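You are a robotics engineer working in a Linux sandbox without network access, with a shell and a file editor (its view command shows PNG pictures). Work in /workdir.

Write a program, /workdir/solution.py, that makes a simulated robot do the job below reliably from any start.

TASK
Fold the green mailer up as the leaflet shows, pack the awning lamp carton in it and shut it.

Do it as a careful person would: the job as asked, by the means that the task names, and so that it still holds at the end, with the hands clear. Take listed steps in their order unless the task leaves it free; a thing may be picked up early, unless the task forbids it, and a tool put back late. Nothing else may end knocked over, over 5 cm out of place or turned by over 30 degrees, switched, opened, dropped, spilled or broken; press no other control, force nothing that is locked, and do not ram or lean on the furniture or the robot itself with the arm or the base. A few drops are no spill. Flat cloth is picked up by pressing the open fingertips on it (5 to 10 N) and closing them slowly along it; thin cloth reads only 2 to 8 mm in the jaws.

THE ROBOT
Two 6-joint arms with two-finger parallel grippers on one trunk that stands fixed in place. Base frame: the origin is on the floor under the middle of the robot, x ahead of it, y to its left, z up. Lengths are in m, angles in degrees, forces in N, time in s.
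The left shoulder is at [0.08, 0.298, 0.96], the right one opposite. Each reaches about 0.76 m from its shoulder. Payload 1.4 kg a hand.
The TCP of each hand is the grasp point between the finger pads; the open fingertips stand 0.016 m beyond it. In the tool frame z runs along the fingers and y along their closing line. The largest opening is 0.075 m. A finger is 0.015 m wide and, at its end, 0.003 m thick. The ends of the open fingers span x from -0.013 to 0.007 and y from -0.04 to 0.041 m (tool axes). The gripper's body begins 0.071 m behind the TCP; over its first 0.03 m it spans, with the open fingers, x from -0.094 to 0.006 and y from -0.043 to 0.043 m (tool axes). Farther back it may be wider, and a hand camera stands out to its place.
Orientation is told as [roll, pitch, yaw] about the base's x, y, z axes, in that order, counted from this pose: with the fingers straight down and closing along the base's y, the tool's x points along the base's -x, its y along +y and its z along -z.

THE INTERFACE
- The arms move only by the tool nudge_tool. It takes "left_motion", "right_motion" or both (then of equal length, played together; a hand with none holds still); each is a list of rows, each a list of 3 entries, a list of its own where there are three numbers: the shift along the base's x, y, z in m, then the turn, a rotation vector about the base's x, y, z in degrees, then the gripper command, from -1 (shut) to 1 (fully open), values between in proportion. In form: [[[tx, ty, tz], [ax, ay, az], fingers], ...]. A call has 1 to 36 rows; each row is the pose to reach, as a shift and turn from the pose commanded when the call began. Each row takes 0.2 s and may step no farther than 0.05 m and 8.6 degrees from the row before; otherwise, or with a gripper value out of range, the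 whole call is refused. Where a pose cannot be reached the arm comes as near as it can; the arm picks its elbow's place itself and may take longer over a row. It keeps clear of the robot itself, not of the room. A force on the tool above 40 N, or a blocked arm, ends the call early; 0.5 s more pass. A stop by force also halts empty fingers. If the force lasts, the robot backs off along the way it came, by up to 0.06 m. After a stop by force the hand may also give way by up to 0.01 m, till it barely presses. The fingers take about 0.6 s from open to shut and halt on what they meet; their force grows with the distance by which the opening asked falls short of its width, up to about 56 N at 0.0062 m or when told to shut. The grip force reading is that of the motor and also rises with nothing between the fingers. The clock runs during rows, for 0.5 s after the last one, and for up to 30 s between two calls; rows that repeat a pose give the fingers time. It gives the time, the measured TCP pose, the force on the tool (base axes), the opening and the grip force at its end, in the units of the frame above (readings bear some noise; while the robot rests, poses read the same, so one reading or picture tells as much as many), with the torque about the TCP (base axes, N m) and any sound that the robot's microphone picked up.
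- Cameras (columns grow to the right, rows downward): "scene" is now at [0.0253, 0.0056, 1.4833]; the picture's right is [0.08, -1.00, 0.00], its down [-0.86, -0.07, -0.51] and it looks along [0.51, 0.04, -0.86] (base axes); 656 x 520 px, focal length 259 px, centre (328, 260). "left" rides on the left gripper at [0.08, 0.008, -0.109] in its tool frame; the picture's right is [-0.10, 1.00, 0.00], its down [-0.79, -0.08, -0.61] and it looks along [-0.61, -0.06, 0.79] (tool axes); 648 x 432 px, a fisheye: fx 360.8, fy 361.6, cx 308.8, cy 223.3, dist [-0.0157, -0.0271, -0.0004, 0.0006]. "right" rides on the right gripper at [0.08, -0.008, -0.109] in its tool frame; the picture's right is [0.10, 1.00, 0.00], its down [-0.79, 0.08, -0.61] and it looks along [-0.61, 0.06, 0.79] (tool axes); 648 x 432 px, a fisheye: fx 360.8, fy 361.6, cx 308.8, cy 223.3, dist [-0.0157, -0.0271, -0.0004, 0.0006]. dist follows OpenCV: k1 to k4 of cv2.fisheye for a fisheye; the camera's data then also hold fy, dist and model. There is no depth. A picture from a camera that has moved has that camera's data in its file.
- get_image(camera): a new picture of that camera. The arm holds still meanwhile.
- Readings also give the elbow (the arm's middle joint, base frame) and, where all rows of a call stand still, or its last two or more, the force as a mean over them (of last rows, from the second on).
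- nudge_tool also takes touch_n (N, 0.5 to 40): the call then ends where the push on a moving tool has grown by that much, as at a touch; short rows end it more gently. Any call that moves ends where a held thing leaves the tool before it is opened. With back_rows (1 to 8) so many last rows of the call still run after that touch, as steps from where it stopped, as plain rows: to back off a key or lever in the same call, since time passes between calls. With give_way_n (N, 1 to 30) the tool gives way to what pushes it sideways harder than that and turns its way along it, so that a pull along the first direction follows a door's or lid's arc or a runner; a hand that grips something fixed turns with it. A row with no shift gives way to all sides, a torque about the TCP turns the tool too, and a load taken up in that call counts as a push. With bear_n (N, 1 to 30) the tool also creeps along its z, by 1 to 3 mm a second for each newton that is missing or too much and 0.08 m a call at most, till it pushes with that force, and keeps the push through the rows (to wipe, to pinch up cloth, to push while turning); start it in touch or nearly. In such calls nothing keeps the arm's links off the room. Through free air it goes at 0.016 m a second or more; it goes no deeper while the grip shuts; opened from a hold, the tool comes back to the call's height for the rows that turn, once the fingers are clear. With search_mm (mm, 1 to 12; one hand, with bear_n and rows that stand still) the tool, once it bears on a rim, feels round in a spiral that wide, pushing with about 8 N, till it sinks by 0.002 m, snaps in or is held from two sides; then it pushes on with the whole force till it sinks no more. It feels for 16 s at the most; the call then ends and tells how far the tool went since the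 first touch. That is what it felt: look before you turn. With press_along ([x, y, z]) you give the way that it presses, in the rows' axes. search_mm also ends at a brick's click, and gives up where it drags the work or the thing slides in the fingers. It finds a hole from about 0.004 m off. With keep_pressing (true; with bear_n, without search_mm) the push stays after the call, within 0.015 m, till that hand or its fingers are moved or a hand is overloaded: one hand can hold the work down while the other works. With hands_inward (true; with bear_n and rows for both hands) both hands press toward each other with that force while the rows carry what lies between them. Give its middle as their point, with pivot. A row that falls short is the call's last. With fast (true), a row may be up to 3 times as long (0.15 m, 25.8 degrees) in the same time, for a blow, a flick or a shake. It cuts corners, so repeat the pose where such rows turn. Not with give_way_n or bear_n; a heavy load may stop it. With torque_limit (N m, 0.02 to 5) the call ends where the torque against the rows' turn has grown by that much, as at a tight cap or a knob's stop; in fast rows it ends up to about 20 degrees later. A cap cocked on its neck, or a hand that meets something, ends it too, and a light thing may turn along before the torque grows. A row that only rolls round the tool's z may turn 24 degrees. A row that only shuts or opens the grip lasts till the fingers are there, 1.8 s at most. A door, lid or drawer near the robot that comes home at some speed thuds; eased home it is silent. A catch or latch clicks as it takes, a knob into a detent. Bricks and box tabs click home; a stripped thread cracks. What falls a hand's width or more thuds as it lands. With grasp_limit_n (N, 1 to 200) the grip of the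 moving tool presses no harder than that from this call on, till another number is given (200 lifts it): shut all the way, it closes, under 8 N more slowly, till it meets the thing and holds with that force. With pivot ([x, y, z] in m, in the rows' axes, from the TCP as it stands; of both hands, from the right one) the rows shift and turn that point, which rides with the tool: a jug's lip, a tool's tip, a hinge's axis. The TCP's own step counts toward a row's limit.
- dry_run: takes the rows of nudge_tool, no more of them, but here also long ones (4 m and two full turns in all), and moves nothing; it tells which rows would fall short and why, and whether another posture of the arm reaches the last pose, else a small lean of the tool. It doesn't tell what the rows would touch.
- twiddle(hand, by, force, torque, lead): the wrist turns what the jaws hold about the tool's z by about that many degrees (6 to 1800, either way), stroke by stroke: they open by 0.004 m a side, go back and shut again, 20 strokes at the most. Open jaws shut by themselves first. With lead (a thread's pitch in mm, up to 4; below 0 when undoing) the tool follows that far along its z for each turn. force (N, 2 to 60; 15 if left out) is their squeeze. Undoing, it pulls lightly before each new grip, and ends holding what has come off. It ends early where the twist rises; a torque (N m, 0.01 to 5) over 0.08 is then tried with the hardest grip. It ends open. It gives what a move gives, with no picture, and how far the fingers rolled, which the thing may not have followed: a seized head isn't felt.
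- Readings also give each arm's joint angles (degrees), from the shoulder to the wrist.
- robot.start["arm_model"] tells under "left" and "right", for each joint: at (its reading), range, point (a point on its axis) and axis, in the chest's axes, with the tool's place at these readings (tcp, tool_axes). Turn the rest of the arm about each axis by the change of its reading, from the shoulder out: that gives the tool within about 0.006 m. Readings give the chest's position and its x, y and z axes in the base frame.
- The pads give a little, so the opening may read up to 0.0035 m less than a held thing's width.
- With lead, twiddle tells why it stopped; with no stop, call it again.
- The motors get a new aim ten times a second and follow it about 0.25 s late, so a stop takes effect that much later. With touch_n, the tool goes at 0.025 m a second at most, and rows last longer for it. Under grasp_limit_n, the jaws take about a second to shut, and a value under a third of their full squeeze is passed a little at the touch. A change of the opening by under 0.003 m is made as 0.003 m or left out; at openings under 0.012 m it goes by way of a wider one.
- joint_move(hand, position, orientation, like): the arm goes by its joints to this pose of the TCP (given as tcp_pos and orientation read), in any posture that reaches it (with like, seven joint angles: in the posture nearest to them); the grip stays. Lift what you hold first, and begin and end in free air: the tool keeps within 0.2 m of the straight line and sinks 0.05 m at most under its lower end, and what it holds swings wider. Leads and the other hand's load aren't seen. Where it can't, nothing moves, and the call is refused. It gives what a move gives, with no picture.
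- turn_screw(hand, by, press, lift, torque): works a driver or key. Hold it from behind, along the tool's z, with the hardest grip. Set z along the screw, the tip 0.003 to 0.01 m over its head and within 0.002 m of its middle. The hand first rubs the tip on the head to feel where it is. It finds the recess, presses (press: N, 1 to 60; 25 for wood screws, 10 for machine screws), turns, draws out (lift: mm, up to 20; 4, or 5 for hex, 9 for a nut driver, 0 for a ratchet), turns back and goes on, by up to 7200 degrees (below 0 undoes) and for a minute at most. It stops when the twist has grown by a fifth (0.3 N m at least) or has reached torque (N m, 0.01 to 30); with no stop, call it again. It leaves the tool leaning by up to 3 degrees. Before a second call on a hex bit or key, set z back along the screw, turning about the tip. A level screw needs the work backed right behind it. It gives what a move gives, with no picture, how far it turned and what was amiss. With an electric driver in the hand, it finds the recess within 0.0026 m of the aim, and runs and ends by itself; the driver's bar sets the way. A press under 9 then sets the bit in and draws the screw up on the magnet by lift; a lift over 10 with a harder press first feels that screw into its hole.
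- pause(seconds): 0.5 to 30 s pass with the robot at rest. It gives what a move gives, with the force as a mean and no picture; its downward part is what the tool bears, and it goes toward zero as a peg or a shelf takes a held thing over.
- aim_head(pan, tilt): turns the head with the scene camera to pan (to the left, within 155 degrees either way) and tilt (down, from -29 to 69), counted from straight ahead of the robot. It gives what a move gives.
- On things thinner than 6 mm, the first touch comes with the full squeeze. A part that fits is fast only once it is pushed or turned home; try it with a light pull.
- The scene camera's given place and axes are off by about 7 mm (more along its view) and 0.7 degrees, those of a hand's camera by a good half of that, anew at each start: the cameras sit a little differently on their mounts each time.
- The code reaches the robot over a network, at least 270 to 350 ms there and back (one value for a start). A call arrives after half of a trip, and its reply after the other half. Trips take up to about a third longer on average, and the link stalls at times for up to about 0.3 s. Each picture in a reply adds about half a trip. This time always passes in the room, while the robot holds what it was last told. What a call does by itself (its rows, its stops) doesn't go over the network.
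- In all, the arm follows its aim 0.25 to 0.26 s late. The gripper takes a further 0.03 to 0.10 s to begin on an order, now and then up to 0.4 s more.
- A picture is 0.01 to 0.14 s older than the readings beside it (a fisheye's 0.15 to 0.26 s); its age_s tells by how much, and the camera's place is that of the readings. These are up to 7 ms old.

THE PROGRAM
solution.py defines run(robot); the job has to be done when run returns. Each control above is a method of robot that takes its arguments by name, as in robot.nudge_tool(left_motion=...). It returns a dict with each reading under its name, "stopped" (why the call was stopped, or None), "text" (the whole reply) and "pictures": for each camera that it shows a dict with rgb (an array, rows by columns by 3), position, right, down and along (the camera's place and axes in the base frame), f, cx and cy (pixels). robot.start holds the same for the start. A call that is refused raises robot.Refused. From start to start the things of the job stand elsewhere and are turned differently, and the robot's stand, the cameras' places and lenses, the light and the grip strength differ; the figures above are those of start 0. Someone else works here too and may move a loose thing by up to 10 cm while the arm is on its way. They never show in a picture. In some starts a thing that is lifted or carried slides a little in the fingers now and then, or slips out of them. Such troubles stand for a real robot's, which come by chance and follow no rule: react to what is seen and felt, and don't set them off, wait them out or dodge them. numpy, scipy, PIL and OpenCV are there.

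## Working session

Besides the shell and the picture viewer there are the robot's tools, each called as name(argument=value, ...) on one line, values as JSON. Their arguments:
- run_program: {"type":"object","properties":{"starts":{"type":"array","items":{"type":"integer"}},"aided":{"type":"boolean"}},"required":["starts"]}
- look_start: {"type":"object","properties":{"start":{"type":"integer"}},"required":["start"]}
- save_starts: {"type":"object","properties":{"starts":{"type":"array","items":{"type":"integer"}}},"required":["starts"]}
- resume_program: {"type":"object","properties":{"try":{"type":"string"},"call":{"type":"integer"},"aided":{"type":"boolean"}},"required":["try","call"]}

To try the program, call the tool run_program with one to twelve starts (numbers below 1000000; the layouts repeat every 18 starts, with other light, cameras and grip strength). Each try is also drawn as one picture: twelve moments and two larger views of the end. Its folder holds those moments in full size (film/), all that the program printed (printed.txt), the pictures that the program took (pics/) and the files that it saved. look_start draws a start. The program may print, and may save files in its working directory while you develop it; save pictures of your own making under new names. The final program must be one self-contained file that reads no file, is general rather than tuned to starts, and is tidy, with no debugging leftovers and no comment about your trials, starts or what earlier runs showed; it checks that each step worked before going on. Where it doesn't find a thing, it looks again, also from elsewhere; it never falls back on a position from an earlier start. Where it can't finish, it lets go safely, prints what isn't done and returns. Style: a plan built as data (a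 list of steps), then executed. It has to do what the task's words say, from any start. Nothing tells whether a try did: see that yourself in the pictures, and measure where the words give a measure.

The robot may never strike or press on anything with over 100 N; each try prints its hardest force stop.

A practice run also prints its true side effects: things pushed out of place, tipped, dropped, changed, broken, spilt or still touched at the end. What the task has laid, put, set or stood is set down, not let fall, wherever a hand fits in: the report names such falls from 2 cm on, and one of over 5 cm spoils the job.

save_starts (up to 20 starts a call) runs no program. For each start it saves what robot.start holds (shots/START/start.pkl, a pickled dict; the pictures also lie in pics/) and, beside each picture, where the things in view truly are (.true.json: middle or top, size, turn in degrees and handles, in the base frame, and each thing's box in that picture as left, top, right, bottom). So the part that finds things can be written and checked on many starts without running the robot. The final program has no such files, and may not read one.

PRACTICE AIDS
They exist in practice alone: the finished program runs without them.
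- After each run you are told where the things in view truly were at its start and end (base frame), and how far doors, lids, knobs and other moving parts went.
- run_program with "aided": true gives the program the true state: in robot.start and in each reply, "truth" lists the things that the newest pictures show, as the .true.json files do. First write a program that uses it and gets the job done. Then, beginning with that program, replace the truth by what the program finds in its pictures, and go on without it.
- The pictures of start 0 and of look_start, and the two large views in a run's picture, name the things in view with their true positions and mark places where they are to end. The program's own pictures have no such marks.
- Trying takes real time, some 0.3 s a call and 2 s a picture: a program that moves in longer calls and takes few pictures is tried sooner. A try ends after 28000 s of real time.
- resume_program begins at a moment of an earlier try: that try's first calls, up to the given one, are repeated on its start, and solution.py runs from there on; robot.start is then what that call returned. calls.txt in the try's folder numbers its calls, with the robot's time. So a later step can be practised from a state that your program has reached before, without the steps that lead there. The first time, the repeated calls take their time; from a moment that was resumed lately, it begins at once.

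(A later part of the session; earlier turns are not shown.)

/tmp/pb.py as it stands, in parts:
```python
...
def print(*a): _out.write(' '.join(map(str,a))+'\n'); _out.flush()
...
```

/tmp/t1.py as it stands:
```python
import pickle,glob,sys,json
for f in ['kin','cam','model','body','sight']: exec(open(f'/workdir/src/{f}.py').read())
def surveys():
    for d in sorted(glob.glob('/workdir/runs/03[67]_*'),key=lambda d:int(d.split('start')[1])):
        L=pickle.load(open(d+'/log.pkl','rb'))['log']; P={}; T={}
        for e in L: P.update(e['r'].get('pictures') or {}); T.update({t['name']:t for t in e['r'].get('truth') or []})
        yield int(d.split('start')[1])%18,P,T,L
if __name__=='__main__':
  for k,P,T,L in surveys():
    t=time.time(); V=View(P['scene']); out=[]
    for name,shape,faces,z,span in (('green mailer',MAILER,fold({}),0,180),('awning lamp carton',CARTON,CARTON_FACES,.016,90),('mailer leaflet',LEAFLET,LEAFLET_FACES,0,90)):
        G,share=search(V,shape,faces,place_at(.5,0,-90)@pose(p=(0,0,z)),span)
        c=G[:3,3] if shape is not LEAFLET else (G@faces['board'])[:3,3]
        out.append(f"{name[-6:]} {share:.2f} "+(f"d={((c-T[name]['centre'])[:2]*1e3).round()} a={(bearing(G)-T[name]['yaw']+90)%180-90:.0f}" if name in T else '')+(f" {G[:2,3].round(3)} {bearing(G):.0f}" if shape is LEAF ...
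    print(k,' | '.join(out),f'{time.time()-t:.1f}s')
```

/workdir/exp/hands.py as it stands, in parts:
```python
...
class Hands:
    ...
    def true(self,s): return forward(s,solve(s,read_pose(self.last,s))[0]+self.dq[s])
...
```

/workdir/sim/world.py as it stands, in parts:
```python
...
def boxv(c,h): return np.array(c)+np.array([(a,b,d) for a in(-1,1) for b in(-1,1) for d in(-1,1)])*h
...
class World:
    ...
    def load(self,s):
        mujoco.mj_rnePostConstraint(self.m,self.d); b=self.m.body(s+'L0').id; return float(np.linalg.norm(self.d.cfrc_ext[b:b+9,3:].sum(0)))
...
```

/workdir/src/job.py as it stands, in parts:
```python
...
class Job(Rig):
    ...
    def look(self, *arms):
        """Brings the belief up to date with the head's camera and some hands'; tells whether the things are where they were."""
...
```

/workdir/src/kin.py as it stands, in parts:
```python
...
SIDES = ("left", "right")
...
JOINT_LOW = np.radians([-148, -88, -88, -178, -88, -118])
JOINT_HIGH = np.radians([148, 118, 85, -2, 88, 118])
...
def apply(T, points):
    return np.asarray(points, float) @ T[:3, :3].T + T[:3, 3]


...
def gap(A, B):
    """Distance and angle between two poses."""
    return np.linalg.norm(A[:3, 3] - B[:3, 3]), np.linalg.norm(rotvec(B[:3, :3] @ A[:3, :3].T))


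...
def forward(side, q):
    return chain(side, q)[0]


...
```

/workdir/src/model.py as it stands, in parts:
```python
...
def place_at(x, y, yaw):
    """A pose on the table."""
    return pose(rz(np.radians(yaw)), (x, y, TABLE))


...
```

```bash
cd /workdir; cat sim/world.py; cat sim/leaflets.json | head -c 600; echo; head -c 800 /tmp/leaflets.json
```

```text
"""Stand-in for the robot and the mailer, for developing motions."""
import pickle,json,os,copy,mujoco
from scipy.spatial import ConvexHull
for f in ['kin','cam','model','body']: exec(open(f'/workdir/src/{f}.py').read())
KP=vec(75,75,75,13,13,10); BAND=np.radians([0.4,0.88,0.95,1.05,0.95,1.0])
LONG={'front':'front wall','back':'back wall','lid':'lid','flap':'tuck flap'}
for s in SIDES: LONG.update({s+' front ear':s+' front ear',s+' back ear':s+' back ear',s+' outer':s+' outer wall',s+' top':s+' wall top',s+' inner':s+' inner wall',s+' wing':s+' lid wing'})
LENGTH={'front':.21,'back':.21,'lid':.193,'flap':.185,'ear':.058,'outer':.133,'top':.127,'inner':.127,'wing':.12}
def S(a): return ' '.join(f'{x:.6g}' for x in np.ravel(a))
def slab(rows): return np.array([(x,y,z) for z,x0,x1,y0,y1 in rows for x in (x0,x1) for y in (y0,y1)])
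def boxv(c,h): return np.array(c)+np.array([(a,b,d) for a in(-1,1) for b in(-1,1) for d in(-1,1)])*h
def cyl(a,b,r,n=10):
    a,b=vec(*a),vec(*b); R=aim(b-a,(0.3,0.9,0.2)); ring=np.array([R@vec(np.cos(t),np.sin(t),0)*r for t in np.arange(n)*2*np.pi/n]); return np.vstack([a+ring,b+ring])
FINGER=[slab([(0.016,-.0076,.006,0,.0025),(-.0111,-.026,.006,0,.0073)]),slab([(-.0111,-.026,.006,.0002,.0073),(-.033,-.045,.006,.0008,.016)]),slab([(-.033,-.045,.006,.0008,.016),(-.055,-.075,.006,.001,.025),(-.07,-.094,.006,.001,.027)])]
def layout(i):
    T={}
    for c in ['scene','left','right']:
        for t in json.load(open(f'/workdir/shots/{i%18}/pics/000_{c}.true.json'))['things']: T[t['name']]=t
    return T
class World:
    class Refused(Exception): pass
    def __init__(self,start,aided=True,seed=None,place=None,angles={},**par):
        rng=self.rng=np.random.default_rng(start if seed is None else seed); self.aided=aided
        P=self.P=dict(k=rng.uniform(.8,1.3),mu_f=rng.uniform(.48,.62),mu_c=rng.uniform(.42,.5),neg=-175,limit=175,sett=rng.uniform(.58,.6),offs=1.0,imp=10,noslip=3,click=12,mass=0.48); P.update(par)
        self.start0=pickle.load(open(f'/workdir/shots/{start%18}/start.pkl','rb')); L=layout(start)
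        m=L['green mailer']; x,y,yaw=place or (*m['centre'][:2],m['yaw']); self.meshes=[]; self.look={}
        def geom(name,V,colour,attr): self.meshes.append(f'<mesh name="{name}" vertex="{S(V)}"/>'); self.look[name]=(V,colour); return f'<geom name="{name}" type="mesh" mesh="{name}" {attr}/>'
        def panel(n):
            parent,pt,ax,outline=PANELS[n]; o=np.array(outline); V=np.array([(*p,z) for p in o for z in (0,CARD)])
            area=abs(np.sum(o[:,0]*np.roll(o[:,1],-1)-o[:,1]*np.roll(o[:,0],-1)))/2
            j=f'<joint name="{n}" pos="{S((*pt,CARD/2))}" axis="{S((*ax,0))}" range="{P["neg"]} {P["limit"]}" armature="2e-5" solreflimit="0.005 1" solimpfriction="0.99 0.99 0.001"/>' if parent else '<freejoint name="floor"/>'
            at='' if parent else f'pos="{x} {y} 0.7401" euler="0 0 {yaw}"'
            return f'<body name="{n}" {at}>'+j+geom(n,V,(62,128,78),f'mass="{area*P["mass"]}" friction="{P["mu_c"]}" contype="1" conaffinity="1"')+''.join(panel(c) for c in PANELS if PANELS[c][0]==n)+'</body>'
        def arm(s):
            bit=2 if s=='left' else 4; A=f'contype="{bit}" conaffinity="{7-bit}" mass="0.001" priority="1" friction="0.5"'; dark=(38,38,40); k=[0]
            def g(V,a=A,c=dark): k[0]+=1; return geom(f'{s}{k[0]}',V,c,a)
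            def J(i,pos,ax,mass): return f'<body name="{s}L{i}" pos="{S(pos)}" gravcomp="1"><inertial pos="0 0 0" mass="{mass}" diaginertia="1e-3 1e-3 1e-3"/><joint name="{s}J{i}" axis="{ax}" armature="{0.05 if i<3 else 0.01}" damping="{KP[i]*0.09}" frictionloss="{KP[i]*BAND[i]}" solimpfriction="0.999 0.999 0.001" solreffriction="0.005 1"/>'
            F=''.join(f'<body name="{s}F{i}" gravcomp="1"><inertial pos="0 0 0" mass="0.05" diaginertia="2e-5 2e-5 2e-5"/><joint name="{s}F{i}" type="slide" axis="0 {sg} 0" range="-0.002 0.0375" armature="0.3" damping="30"/>'+''.join(g(V*(1,sg,1),A.replace('"0.5"',f'"{P["mu_f"]} 0.003" condim="4"')) for V in FINGER)+'</body>' for i,sg in enumerate((1,-1)))
            hand=g(boxv((-.044,0,-.08),(.05,.043,.01)))+g(cyl((-.044,0,-.09),(-.044,0,-.195),.03))+g(boxv((-.083,0,-.101),(.014,.012,.011)))+g(boxv((.035,0,-.119),(.05,.006,.005)))+g(boxv((.092,-.008*MIRROR[s],-.121),(.011,.011,.011)))
            return (J(0,arm_base(s),'0 0 1',1)+J(1,(.02,0,0),'0 1 0',1)+g(cyl((0,0,0),(0,0,.264),.04),'contype="0" conaffinity="0"',(230,225,220))+J(2,(0,0,.264),'0 1 0',.8)+g(cyl((0,0,0),(.22,0,.05),.035),A,(230,225,220))
                +J(3,(.245,0,.06),'0 1 0',.5)+g(cyl((0,-.035,0),(0,.035,0),.03))+g(cyl((.04,0,-.074),(.092,0,-.074),.029))+J(4,(0,0,-.074),'-1 0 0',.3)+J(5,(0,0,0),'0 0 -1',.3)
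                +f'<body name="{s}T" pos="{S(DOWN@WRIST_TO_TCP)}" quat="0 0 1 0" gravcomp="1"><inertial pos="-0.04 0 -0.1" mass="0.3" diaginertia="5e-4 5e-4 5e-4"/>'+hand+F+'</body>'*7)
        def loose(n,t,half,mass,col): return f'<body name="{n}" pos="{t["centre"][0]} {t["centre"][1]} {0.7435+half[2]}" euler="0 0 {t["yaw"]}"><freejoint name="{n}"/>'+geom(n,boxv((0,0,0),half),col,f'mass="{mass}" friction="0.5"')+'</body>'
        if place: L['awning lamp carton']=dict(zip(('centre','yaw'),(P.get('carton',(.5,-.25)),P.get('cyaw',20))))
        things=loose('carton',L['awning lamp carton'],(.065,.026,.016),.08,(225,200,60))
        if 'drill bit' in L: things+=loose('bit',L['drill bit'],(.052,.003,.003),.02,(90,70,40))
        self.look['table']=(boxv((.5,.05,.72),(.42,.7,.02)),(205,168,120)); self.look['platform']=(boxv((-.05,0,.825),(.195,.42,.027)),(50,50,52))
        foot={**{k:.62 for k in (5,6,8,9,11,14)},10:.64,**{k:.66 for k in (7,12,13,16)},1:2}.get(start%18,.73); self.foot=foot; self.leaflet=json.load(open('/workdir/sim/leaflets.json')).get(str(start%18),(foot,.2,-90))
        things+=geom('leaflet',boxv((0,.002,.15),(.21,.002,.15))@(rz(np.radians(self.leaflet[2]))@rx(np.radians(-30))).T+(*self.leaflet[:2],.74),(235,235,228),'friction="0.4" contype="1" conaffinity="7"')
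        bodies=panel('floor')+arm('left')+arm('right')
        xml=f'''<mujoco><option timestep="0.002" cone="elliptic" impratio="{P['imp']}" integrator="implicitfast" noslip_iterations="{P['noslip']}"><flag multiccd="enable"/></option>
<default><geom solref="0.005 1" solimp="0.95 0.99 0.001"/></default><asset>{''.join(self.meshes)}</asset><worldbody><geom name="table" type="plane" size="2 2 0.1" pos="0 0 0.74" friction="{P['mu_c']}"/>{bodies}{things}</worldbody>
<contact>{''.join(f'<pair geom1="table" geom2="{s}{k}" friction="1 1 0.003 0.0001 0.0001" solref="0.005 1" solimp="0.95 0.99 0.001"/>' for s in SIDES for k in (1,4))}{''.join(f'<exclude body1="{s} outer" body2="{s} inner"/>' for s in SIDES)}</contact>
<equality>{'<weld body1="floor" solref="0.01 1"/>' if P.get('weld') else ''}{''.join(f'<joint joint1="{s}F0" joint2="{s}F1" solref="0.005 1" solimp="0.99 0.999 0.001"/>' for s in SIDES)}</equality>
<actuator>{''.join(f'<position joint="{s}J{i}" kp="{KP[i]}"/>' for s in SIDES for i in range(6))}{''.join(f'<position joint="{s}F{i}" kp="18000" forcelimited="true" forcerange="-56 56"/>' for s in SIDES for i in range(2))}</actuator></mujoco>'''
        m=self.m=mujoco.MjModel.from_xml_string(xml); d=self.d=mujoco.MjData(m)
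        a=m.joint('floor').dofadr[0]; m.dof_armature[a:a+6]=P.get('arm',1)*vec(.15,.15,.15,1e-3,1e-3,1e-3); mujoco.mj_setConst(m,d)
        self.names=[n for n in PANELS if n!='floor']; self.jid=np.array([m.joint(n).id for n in self.names]); self.qa=m.jnt_qposadr[self.jid]; da=m.jnt_dofadr[self.jid]
        self.K=np.array([LENGTH[n.split()[-1]]*(P.get('kk',1.4) if ' ' not in n else 1) for n in self.names])*P['k']; m.jnt_stiffness[self.jid]=self.K; m.dof_damping[da]=self.K*0.03; m.dof_frictionloss[da]=self.K*np.radians(P.get('band',5))
        self.set=np.zeros(len(self.names)); self.latched={s:False for s in SIDES}
        for n,a in angles.items(): i=self.names.index(n); d.qpos[self.qa[i]]=self.set[i]=np.radians(a); self.set[i]=np.radians(min(a,46)) if n=='back' else self.set[i]
        self.aq={s:m.joint(s+'J0').qposadr[0] for s in SIDES}; self.cmd={}; self.aim={}; self.goal={}; self.grip={}; self.limit={}; self.gpos={}; self.dq={}; self.wob={}; self.mount={}; self.camerr={}
        for k,s in enumerate(SIDES):
            self.dq[s]=np.radians(rng.normal(0,1,6)*[1,.7,.9,1.8,2.5,3])*P['offs']; self.wob[s]=rng.normal(0,1,(6,6))*np.radians(.25)*P['offs']
            self.cmd[s]=read_pose(self.start0,s); q=self.q0=solve(s,self.cmd[s])[0]; self.aim[s]=q.copy(); self.goal[s]=q.copy(); d.qpos[self.aq[s]:self.aq[s]+6]=q+self.off(s,q); d.qpos[self.aq[s]+6:self.aq[s]+8]=.0375
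            self.grip[s]=self.gpos[s]=.075; self.limit[s]=56
            self.mount[s]=inverse(self.cmd[s])@View(self.start0['pictures'][s]).T; self.camerr[s]=pose(turn(rng.normal(0,.004,3)*P['offs']),rng.normal(0,.002,3)*P['offs'])
        self.camerr['scene']=pose(turn(rng.normal(0,.007,3)*P['offs']),rng.normal(0,.004,3)*P['offs']); self.head=list(self.start0['head pan, tilt']); self.sceneT=View(self.start0['pictures']['scene']).T
        self.events=[]; self.film=[]; self.rays={}; self.calls=0; self.hard=0; self.touched=set(); self.sound=[]; self.ontick=None; self.peak=np.zeros(len(self.names))
        self.planes={}
        for n,(V,c) in self.look.items(): e=np.unique(ConvexHull(V).equations.round(6),axis=0); self.planes[n]=(e,V.mean(0),np.linalg.norm(V-V.mean(0),axis=1).max(),vec(*c))
        self.wait(0.3); self.d.time=0; self.origin={n:self.body(n) for n in ('carton','bit') if n in self.look}
        self.start=self.reply(None); self.start['pictures']={c:self.picture(c) for c in ('scene','left','right')}
    def off(self,s,q): return self.dq[s]+self.wob[s]@np.sin(q)
    def body(self,n): b=self.d.body(n); return pose(b.xmat.reshape(3,3),b.xpos)
    def q(self,s): t=self.d.qpos[self.aq[s]:self.aq[s]+6]; return t-self.off(s,t-self.dq[s])
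    def opening(self,s): return float(self.d.qpos[self.aq[s]+6:self.aq[s]+8].sum())
    def angles(self): return dict(zip(self.names,np.degrees(self.d.qpos[self.qa])))
    def tick(self):
        m,d=self.m,self.d; th=d.qpos[self.qa]; y=np.radians(15); c=self.P['sett']; self.peak=np.maximum(self.peak,th)
        self.set=np.where(th>y,np.maximum(self.set,c*(th-y)),np.where(th<-y,np.minimum(self.set,c*(th+y)),self.set))
        back=np.radians(18); self.set=np.where(self.set>0,np.minimum(self.set,np.maximum(th+back,0)),np.maximum(self.set,np.minimum(th-back,0)))
        m.qpos_spring[self.qa]=self.set
        for n,a in self.P.get('pin',{}).items(): i=self.names.index(n); m.qpos_spring[self.qa[i]]=np.radians(a); m.jnt_stiffness[self.jid[i]]=6
        for k,s in enumerate(SIDES):
            ii=[self.names.index(f'{s} {n}') for n in ('outer','top','inner')]; a=np.degrees(th[ii])
            if not self.latched[s] and abs(a[0]-90)<self.P['click'] and abs(a.sum()-270)<self.P['click']*.7: self.latched[s]=True; m.jnt_stiffness[self.jid[ii]]=8; self.sound.append('click, click'); self.note(s+' click')
            if self.latched[s]: m.qpos_spring[self.qa[ii]]=np.pi/2
            self.aim[s]+=(self.goal[s]-self.aim[s])*0.13; d.ctrl[6*k:6*k+6]=self.aim[s]+self.off(s,self.aim[s])
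            lim=self.limit[s]; w=self.opening(s); want=self.grip[s]-(0.0062 if self.grip[s]<1e-4 else 0); rate=0.02*(0.125 if lim>=56 or want>self.gpos[s] else 0.075 if lim>=8 else 0.025)
            self.gpos[s]=max(self.gpos[s]+np.clip(want-self.gpos[s],-rate,rate),w-0.0065); d.ctrl[12+2*k:14+2*k]=self.gpos[s]/2; m.actuator_forcerange[12+2*k:14+2*k]=(-min(lim,56),56)
        mujoco.mj_step(m,d,10)
        if self.ontick: self.ontick(self)
        if getattr(self,'cut',None) and round(d.time/0.02)%self.cut[0]==0: self.section(*self.cut[1:])
    def wait(self,t):
        for _ in range(int(round(t/0.02))): self.tick()
    def note(self,t): self.events.append(f'{self.d.time:.0f}s call {self.calls}: {t}')
    def wrench(self,s): q=self.q(s); J=jacobian(s,q); return -np.linalg.solve(J@J.T+1e-5*np.eye(6),J@(KP*(self.aim[s]-q)))
    def load(self,s):
        mujoco.mj_rnePostConstraint(self.m,self.d); b=self.m.body(s+'L0').id; return float(np.linalg.norm(self.d.cfrc_ext[b:b+9,3:].sum(0)))
    def contacts(self):
        out={}; f=np.zeros(6)
        for i,c in enumerate(self.d.contact):
            a,b=sorted((self.m.geom(c.geom1).name,self.m.geom(c.geom2).name)); mujoco.mj_contactForce(self.m,self.d,i,f)
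            if f[0]>0.02: out[a,b]=out.get((a,b),0)+f[0]
        return out
    def reply(self,stopped,text=''):
        r=dict(stopped=stopped,text=text+' '.join(self.sound),time_s=round(self.d.time,1)); self.sound=[]; r['head pan, tilt']=list(self.head)
        for k,s in enumerate(SIDES):
            q=self.q(s); T=forward(s,q); W=self.wrench(s); g=MIRROR[s]; a=np.degrees(q)
            r.update({s+'_tcp_pos':T[:3,3].round(4).tolist(),s+'_orientation':Rotation.from_matrix(T[:3,:3]@DOWN).as_euler('xyz',degrees=True).round(1).tolist(),s+'_wrist_force':W[:3].round(1).tolist(),s+'_moment':W[3:].round(2).tolist(),
                s+'_opening':round(max(0,self.opening(s)),4),s+'_gripper_force':round(max(0,-self.d.actuator_force[12+2*k]),1),s+'_joint angles':np.round([g*a[0],a[1],0,a[2]+90,a[3]+90,g*a[4]+90,g*a[5]],1).tolist()})
        if self.aided:
            def thing(n,T,h): return dict(name=n,centre=apply(T,(0,0,h)).tolist(),yaw=np.degrees(np.arctan2(T[1,0],T[0,0])),tilt=round(np.degrees(np.arccos(min(1,T[2,2])))))
            r['truth']=[thing('green mailer',self.body('floor'),CARD/2),thing('awning lamp carton',self.body('carton'),0)]+[dict(name='green mailer '+LONG[n],now=round(a,1)) for n,a in self.angles().items()]
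        r['pictures']={}; return r
    def shortfall(self,P,G):
        Q={}
        for s in SIDES:
            Q[s],room=solve(s,P[s])
            if room<-0.003: return Q,f'{s}: out of reach {np.degrees(Q[s]).round()}'
        B={s:balls(s,Q[s],G[s]) for s in SIDES}
        for s in SIDES:
            if body_clearance(s,B[s])<0: return Q,f"{s}: the arm would meet the robot's body"
        return Q,('the arm would meet the other arm' if arm_clearance(B['left'],B['right'])<-0.005 else None)
    def nudge_tool(self,left_motion=None,right_motion=None,grasp_limit_n=None):
        M={s:r for s,r in zip(SIDES,(left_motion,right_motion)) if r}; n=len(next(iter(M.values()))); self.calls+=1
        assert 1<=n<=36 and all(len(r)==n for r in M.values())
        C=dict(self.cmd); rows={s:[pose(turn(np.radians(a))@C[s][:3,:3],C[s][:3,3]+t) for t,a,g in r] for s,r in M.items()}
        for s in M:
            for A,B in zip([C[s]]+rows[s],rows[s]):
                dd,a=gap(A,B)
                if dd>0.0501 or a>np.radians(8.61): raise self.Refused('row too long')
            if any(abs(g)>1 for _,_,g in M[s]): raise self.Refused('gripper value')
            if grasp_limit_n: self.limit[s]=grasp_limit_n
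        self.wait(0.18); stopped=None; text=''; short=[]; G0={s:self.opening(s) for s in SIDES}
        for i in range(n):
            P={s:rows[s][i] if s in M else C[s] for s in SIDES}; only=all(gap(P[s],self.cmd[s])[0]<1e-6 and gap(P[s],self.cmd[s])[1]<1e-5 for s in M); changed=False
            for s in M: g=(M[s][i][2]+1)*0.0375; changed|=abs(g-self.grip[s])>1e-4; self.grip[s]=g
            Q,why=self.shortfall(P,G0)
            if why:
                short.append(i+1); reason=why
                Q={s:np.clip(Q[s],JOINT_LOW,JOINT_HIGH) if 'reach' in why and s in Q else self.goal[s] for s in SIDES}; P={s:forward(s,Q[s]) if s in M else P[s] for s in SIDES}
            A=dict(self.goal); self.cmd=P; steps=max(10,int(max(np.abs(Q[s]-A[s]).max() for s in M)/0.025))
            for k in range(steps+(80 if only and changed else 0)):
                if k>=steps and all(abs(self.d.qvel[self.m.joint(s+'F0').dofadr[0]])<0.003 for s in M): break
                for s in M: self.goal[s]=A[s]+(Q[s]-A[s])*min(1,(k+1)/steps)
                self.tick()
                if k%5==4:
                    for s in M:
                        F=self.load(s); lag=gap(forward(s,self.aim[s]),forward(s,self.q(s)))[0]; slow=np.abs(self.d.qvel[self.m.joint(s+'J0').dofadr[0]:][:6]).max()<0.2; self.hard=max(self.hard,F); self.lag=max(getattr(self,'lag',0),lag); F=min(F,np.linalg.norm(self.wrench(s)[:3])+5)
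                        if F>38 or (slow and np.abs(self.aim[s]-self.q(s)).max()>0.265): stopped=f'stopped in row {i+1} ({s}): {F:.0f} N, lag {lag:.3f} '+' '.join(f'{a}|{b}:{f:.0f}' for (a,b),f in sorted(self.contacts().items(),key=lambda x:-x[1])[:5]).replace('left','L').replace('right','R')+f' W{self.wrench(s).round(1)}'
                    if stopped: break
            if stopped:
                self.note(stopped)
                for s in SIDES: self.goal[s]=self.q(s); self.cmd[s]=forward(s,self.goal[s])
                break
            if short: break
        if short: text=''.join(f"{s} hand out of reach, approached as far as the arm can: rows {', '.join(map(str,short))} ({reason})\n" for s in M)
        self.wait(0.5); r=self.reply(stopped,text+(stopped or '')); self.wait(0.18); return r
    def pause(self,seconds):
        self.calls+=1; self.wait(min(seconds,3)+0.35); self.d.time+=max(0,seconds-3); th=self.d.qpos[self.qa]
        if seconds>3: c=(self.P['sett']+0.075*min(1,seconds/30))*(th-np.radians(15)); self.set=np.where((th>0.3)&(self.set>0),np.maximum(self.set,c),self.set)
        return self.reply(None)
    def aim_head(self,pan,tilt):
        self.calls+=1; H=lambda p,t: pose(rz(np.radians(p))@ry(np.radians(t)),(0,0,1.51)); self.sceneT=H(pan,tilt)@inverse(H(*self.head))@self.sceneT; self.head=[pan,tilt]; self.wait(1); return self.reply(None)
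    def get_image(self,camera): self.calls+=1; self.wait(0.25); r={k:v for k,v in self.reply(None).items() if k in('truth','text','stopped')}; r['pictures']={camera:self.picture(camera)}; self.wait(0.25); return r
    def picture(self,c):
        p=dict(self.start0['pictures'][c]); T=self.sceneT if c=='scene' else forward(c,self.q(c))@self.mount[c]; p.update(position=T[:3,3],right=T[:3,0],down=T[:3,1],along=T[:3,2])
        if c not in self.rays: h,w=p['rgb'].shape[:2]; self.rays[c]=View(p).rays(np.dstack(np.meshgrid(np.arange(w),np.arange(h)))).astype(np.float32)
        if self.P.get('blind'): p['rgb']=p['rgb']*0; return p
        p['rgb']=self.render((T if c=='scene' else self.body(c+'T')@self.mount[c])@self.camerr[c],self.rays[c],hide=(c+'10',c+'11') if c!='scene' else ()); return p
    def render(self,T,rays,hide=()):
        h,w=rays.shape[:2]; D=rays.reshape(-1,3); depth=np.full(len(D),9,np.float32); img=np.full((len(D),3),150,np.float32); sun=unit((-.3,.35,1))
        coarse=rays[4::8,4::8]; cell=(np.minimum(np.arange(h)//8,coarse.shape[0]-1)[:,None]*coarse.shape[1]+np.minimum(np.arange(w)//8,coarse.shape[1]-1)).ravel(); coarse=coarse.reshape(-1,3)
        def cast(d,n,b):
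            a=d@n.T; t=b/np.where(np.abs(a)<1e-9,1e-9,a); enter=np.where(a<0,t,-9); k=enter.argmax(1); t0=enter[np.arange(len(k)),k]; return t0,k,(t0<np.where(a>=0,t,9).min(1))&(t0>0.004)
        for name,(e,c,r,col) in self.planes.items():
            if name in hide: continue
            B=np.eye(4) if name in('table','platform') else self.body(self.m.body(self.m.geom(name).bodyid[0]).name); C=inverse(B)@T
            n=(e[:,:3]@C[:3,:3]).astype(np.float32); b=(-e[:,3]-e[:,:3]@C[:3,3]).astype(np.float32); far=np.linalg.norm(c-C[:3,3])+r
            fat=b+np.float32(far*0.03); idx=np.flatnonzero((cast(coarse,n,fat)[2]|(fat.min()>-0.005))[cell])
            if not len(idx): continue
            t,k,hit=cast(D[idx],n,b); hit&=t<depth[idx]; N=e[:,:3]@B[:3,:3].T
            depth[idx[hit]]=t[hit]; img[idx[hit]]=(col*(0.55+0.45*np.maximum(N@sun,0)+0.1*N[:,0]**2)[:,None])[k[hit]]
        return np.clip(cv2.GaussianBlur(img.reshape(h,w,3),(0,0),0.7),0,255).astype(np.uint8)
    def shot(self,eye=(-.35,-.45,.4),size=(330,250),f=420,at=(0,0.03,0.05)):
        B=self.body('floor'); B=pose(rz(np.arctan2(B[1,0],B[0,0])),(B[0,3],B[1,3],.74)); e=apply(B,eye); R=aim(apply(B,at)-e,(0,0,-1))@rz(-np.pi/2)
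        X,Y=np.meshgrid(np.arange(size[0])-size[0]/2,np.arange(size[1])-size[1]/2); rays=np.dstack([X/f,Y/f,np.ones_like(X)]); rays/=np.linalg.norm(rays,axis=2,keepdims=True)
        return self.render(pose(R,e),rays.astype(np.float32),hide=('platform','left12','left13','right12','right13'))
    def section(self,axis,centre,sides,names,scale=900):
        """cross-section sketch: axis 0 = u-z, 1 = v-z"""
        B=self.body('floor'); B=inverse(pose(rz(np.arctan2(B[1,0],B[0,0])),(B[0,3],B[1,3],.74))); w,h=190,170; img=np.full((h,w,3),255,np.uint8)
        def px(P): return np.column_stack([(P[:,axis]-centre)*scale+w/2,h-8-P[:,2]*scale])
        def draw(V,c): cv2.polylines(img,[cv2.convexHull(np.int32(px(V)*8))],True,c,1,cv2.LINE_AA,3)
        cv2.line(img,(0,h-8),(w,h-8),(150,110,60))
        for n in names: draw(apply(B@self.body(n),self.look[n][0]),(0,130,0) if 'ear' not in n else (230,150,0))
        for s in sides:
            for k in range(1,8):
                g=self.m.geom(f'{s}{k}'); draw(apply(B@self.body(self.m.body(g.bodyid[0]).name),self.look[g.name][0]),(0,0,0))
            a=self.job_.arms[s] if hasattr(self,'job_') else None
        C=self.contacts(); t=[f"{a.replace('right','R').replace('left','L')[:9]}|{b.replace('right','R').replace('left','L')[:9]} {f:.0f}" for (a,b),f in sorted(C.items(),key=lambda x:-x[1]) if f>0.8 and 'table' not in (a,b)][:3]
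        for i,x in enumerate([f'{self.d.time:.1f}']+t): cv2.putText(img,x,(2,9+10*i),cv2.FONT_HERSHEY_PLAIN,0.75,(200,0,0))
        self.cuts=getattr(self,'cuts',[])+[img]
{"7":[0.677,0.185,-90]}
{"0": [0.7290000000000002, 0.19199999999999973, -92.0], "1": [0.7390000000000001, -0.2879999999999999, -129.00000000000003], "2": [0.7220000000000002, 0.2490000000000001, -90.0], "3": [0.7280000000000001, 0.18099999999999997, -88.0], "4": [0.782, 0.15399999999999997, -91.0], "5": [0.621, 0.21600000000000005, -93.0], "6": [0.621, 0.16499999999999998, -88.0], "7": [0.6720000000000002, 0.19, -91.0], "8": [0.624, 0.2769999999999999, -88.0], "9": [0.617, 0.18599999999999994, -88.0], "10": [0.632, 0.2829999999999999, -88.0], "11": [0.6179999999999999, 0.15699999999999986, -90.0], "12": [0.6719999999999999, 0.31499999999999995, -90.0], "13": [0.667, 0.2640000000000003, -88.0], "14": [0.613, 0.259, -88.0], "15": [0.7360000000000001, 0.16499999999999995, -86.0], "16": [0.665, 0.1340000000000002, -9
```

```bash
cd /workdir; df -h . | tail -1; ls runs | tail -5; ls runs/041*; ls runs/041*/pics | head -5; tail -3 runs/041*/calls.txt | cut -c1-200; cat runs/041*/pics/$(ls runs/041*/pics | grep json | head -1) | head -c 700; python3 - <<'E'
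import pickle,glob
L=pickle.load(open(glob.glob('/workdir/runs/039*/log.pkl')[0],'rb'))['log'] if 0 else None
E
grep -h "TEXT" runs/03[59]*/log.txt runs/041*/log.txt | cut -c1-260 | sed 's/TEXT [0-9]*//' | sort | uniq | head -20
```

```text
/dev/vda        252G  3.1G   79G   4% /
037_start125
038_start25
039_start25
040_start25
041_start25
calls.txt
film
film.png
log.pkl
log.txt
pics
printed.txt
solution.py
280_scene.json
280_scene.png
284_scene.json
284_scene.png
285_left.json
424 840.7 s get_image
425 842.4 s nudge_tool
426 842.8 s get_image
{"position": [0.02, 0.024, 1.4825], "right": [0.3416, -0.9398, 0.0], "down": [-0.8139, -0.2959, -0.5], "along": [0.4699, 0.1708, -0.866], "f": 269.6, "cx": 328.0, "cy": 260.0, "age_s": 0.044}    heard: click, click
    stopped in row 1 (left hand): the held thing left the tool; the commanded pose is now the measured one
    stopped in row 14 (right hand): the force on the tool passed its limit at 40 N (the readings are from after the stop); the commanded pose is now the measured one
```

```bash
cd /workdir; cp /tmp/leaflets.json sim/leaflets.json; python3 - <<'E'
import re
s=open('sim/world.py').read()
s=s.replace("for f in ['kin','cam','model','body']: exec(open(f'/workdir/src/{f}.py').read())",
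"for f in ['src/kin','src/cam','src/model','src/body','src/sight','sim/extra']: exec(open(f'/workdir/{f}.py').read())")
s=s.replace("r=dict(stopped=stopped,text=text+' '.join(self.sound),time_s=round(self.d.time,1)); self.sound=[]",
"r=dict(stopped=stopped,text=text+' '.join(self.sound),time_s=round(self.d.time,1),**({'heard':', '.join(self.sound)} if self.sound else {})); self.sound=[]")
s=s.replace("if k in('truth','text','stopped')}","if k in('truth','text','stopped','heard')}")
s=s.replace("stopped=f'stopped in row {i+1} ({s}): ","stopped=f'stopped in row {i+1} ({s} hand): ")
s=s.replace("""                Q={s:np.clip(Q[s],JOINT_LOW,JOINT_HIGH) if 'reach' in why and s in Q else self.goal[s] for s in SIDES}; P={s:forward(s,Q[s]) if s in M else P[s] for s in SIDES}
""","""                Q={s:np.clip(Q[s],JOINT_LOW,JOINT_HIGH) if 'reach' in why and s in Q else self.goal[s] for s in SIDES}; asked=P; P={s:forward(s,Q[s]) if s in M else P[s] for s in SIDES}
                who=max(M,key=lambda s:gap(P[s],asked[s])[0]); by=gap(P[who],asked[who])
""")
s=s.replace("""        if short: text=''.join(f"{s} hand out of reach, approached as far as the arm can: rows {', '.join(map(str,short))} ({reason})\\n" for s in M)
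""","""        if short: text=f"{who} hand out of reach, approached as far as the arm can: row {short[0]} (row {short[0]}: {reason}; short by {by[0]:.3f} m and {np.degrees(by[1]):.1f} degrees)\\n"
""")
# table as in the real layouts
s=s.replace("""self.look['table']=(boxv((.5,.05,.72),(.42,.7,.02)),(205,168,120)); ""","")
s=s.replace("""self.leaflet=json.load(open('/workdir/sim/leaflets.json')).get(str(start%18),(foot,.2,-90))
""","""self.leaflet=json.load(open('/workdir/sim/leaflets.json')).get(str(start%18),(foot,.2,-90))
        self.look['table']=(apply(place_at(*self.leaflet),boxv((0.05,-.125,-.02),(.55,.375,.02))),(205,168,120))
""")
open('sim/world.py','w').write(s)
E
grep -n "out of reach" runs/*/log.txt | cut -c1-330 | head -8; python3 - <<'E'
import pickle,glob
for f in sorted(glob.glob('/workdir/runs/0[23]*/log.pkl')):
    try: L=pickle.load(open(f,'rb'))
    except Exception as e: continue
    L=L['log'] if isinstance(L,dict) else L
    for e in L:
        r=e.get('r',{}) if isinstance(e,dict) else {}
        if 'heard' in r: print(f[14:26],repr(r['heard']), r['stopped'])
E
```

```text
runs/006_start22/log.txt:2:TEXT ['right hand out of reach, approached as far as the arm can: row 16 (row 16: the arm would meet the other arm; short by 0.01 m and 1.0 degrees)']
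runs/006_start22/log.txt:5:TEXT ['left hand out of reach, approached as far as the arm can: row 1 (row 1: the arm would meet the other arm; short by 0.042 m and 4.0 degrees)']
runs/006_start22/log.txt:14:TEXT ['right hand out of reach, approached as far as the arm can: row 4 (row 4: the arm would meet the other arm; short by 0.003 m and 0.0 degrees)']
runs/006_start22/log.txt:19:TEXT ['right hand out of reach, approached as far as the arm can: row 5 (row 5: the arm would meet the other arm; short by 0.013 m and 1.0 degrees)']
runs/008_start13/log.txt:2:TEXT ['right hand out of reach, approached as far as the arm can: row 22 (row 22: joint 6 at its end (1 is at the shoulder); short by 0.003 m and 8.0 degrees)']
runs/008_start13/log.txt:3:TEXT ["right hand out of reach, approached as far as the arm can: row 3 (row 3: the arm would meet the robot's body; short by 0.028 m and 4.0 degrees)"]
runs/008_start13/log.txt:6:TEXT ["right hand out of reach, approached as far as the arm can: row 1 (row 1: the arm would meet the robot's body; short by 0.023 m and 2.0 degrees)"]
runs/008_start13/log.txt:9:TEXT ["left hand out of reach, approached as far as the arm can: row 1 (row 1: the arm would meet the robot's body; short by 0.003 m and 1.0 degrees)", "right hand out of reach, approached as far as the arm can: row 1 (row 1: the arm would meet the robot's body; short by 0.007 m and 0.0 degrees)"]
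039_start25/ 'click, click' None
039_start25/ 'click, click' None
```

```bash
cd /workdir; cat /tmp/t2.py | head -40; python3 - <<'E'
import json
for i in range(18):
    T={}
    for c in ['scene','left','right']:
        for t in json.load(open(f'/workdir/shots/{i}/pics/000_{c}.true.json'))['things']: T[t['name']]=t
    print(i,[ (n,[round(x,2) for x in t.get('centre',t.get('top',[]))]) for n,t in T.items() if 'mailer' not in n and 'carton' not in n])
E
```

```text
exec(open('/tmp/t1.py').read().split("if __name__")[0]); exec(open('/workdir/src/table.py').read()); import time
sys.path.insert(0,'/workdir/tools'); from mont import montage
ims=[]; LF={}
for k,P,T,L in surveys():
    t=time.process_time(); V=View(P['scene']); im=np.dstack([table_map(V,V.rgb[...,c].astype(np.float32)) for c in range(3)]).astype(np.uint8).copy()
    def outline(m,c): cv2.drawContours(im,cv2.findContours(np.uint8(m>0.5),cv2.RETR_LIST,cv2.CHAIN_APPROX_NONE)[0],-1,c,1)
    M,s1=search(V,table_map(V,V.colours.evidence[MAILER]),MAILER,fold({}),place_at(.35,0,-90),180); cov=silhouette(V,MAILER,carried(M,fold({})))
    tb=Table(V,cov); C,s2=search(V,tb.evidence(V,CARTON),CARTON,CARTON_FACES,place_at(.6,0,0)@CARTON_LYING,90)
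    tb=Table(V,cov+silhouette(V,CARTON,carried(C,CARTON_FACES))); outline(tb.inside>0,(0,0,255)); outline(tb.bare<.004,(255,0,255))
    outline(shadow(V.T[:3,3],CARTON,carried(C,CARTON_FACES)),(255,0,0)); outline(shadow(V.T[:3,3],LEAFLET,carried(tb.leaflet,LEAFLET_FACES)),(255,0,0))
    def stray(shape,faces,G): return np.sum(ndimage.binary_opening(tb.evidence(V,shape)>.7,np.ones((2,2)))*(1-grown(shadow(V.T[:3,3],shape,carried(G,faces)),.012)))*.25
    e=(M[:2,3]-T['green mailer']['centre'][:2]); c=T.get('awning lamp carton'); l=T.get('mailer leaflet')
    print(k,f'{s1:.2f} {s2:.2f}',c and ((C[:2,3]-c['centre'][:2]-e)*1e3).round(),c and round((bearing(C)-c['yaw']+90)%180-90),'stray',stray(MAILER,fold({}),M),stray(CARTON,CARTON_FACES,C),stray(CARTON,CARTON_FACES,pose(p=(-.2,0,0))@C),end=' | ')
    LF[k]=[*(tb.leaflet[:2,3]-e),bearing(tb.leaflet)]; ims.append(np.ascontiguousarray(im[::-1,::-1][70:280,50:370]))
montage(ims,'/workdir/out/m.png',cols=5,labels=[str(i) for i in range(18)]); json.dump(LF,open('/tmp/leaflets.json','w'))
0 [('drill bit', [0.52, -0.16, 0.74])]
1 [('drill bit', [0.32, -0.41, 0.74])]
2 []
3 [('drill bit', [0.52, -0.16, 0.74])]
4 []
5 []
6 [('drill bit', [0.41, -0.21, 0.74])]
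7 []
8 [('drill bit', [0.41, -0.06, 0.74])]
9 []
10 []
11 []
12 []
13 []
14 []
15 []
16 []
17 []
```

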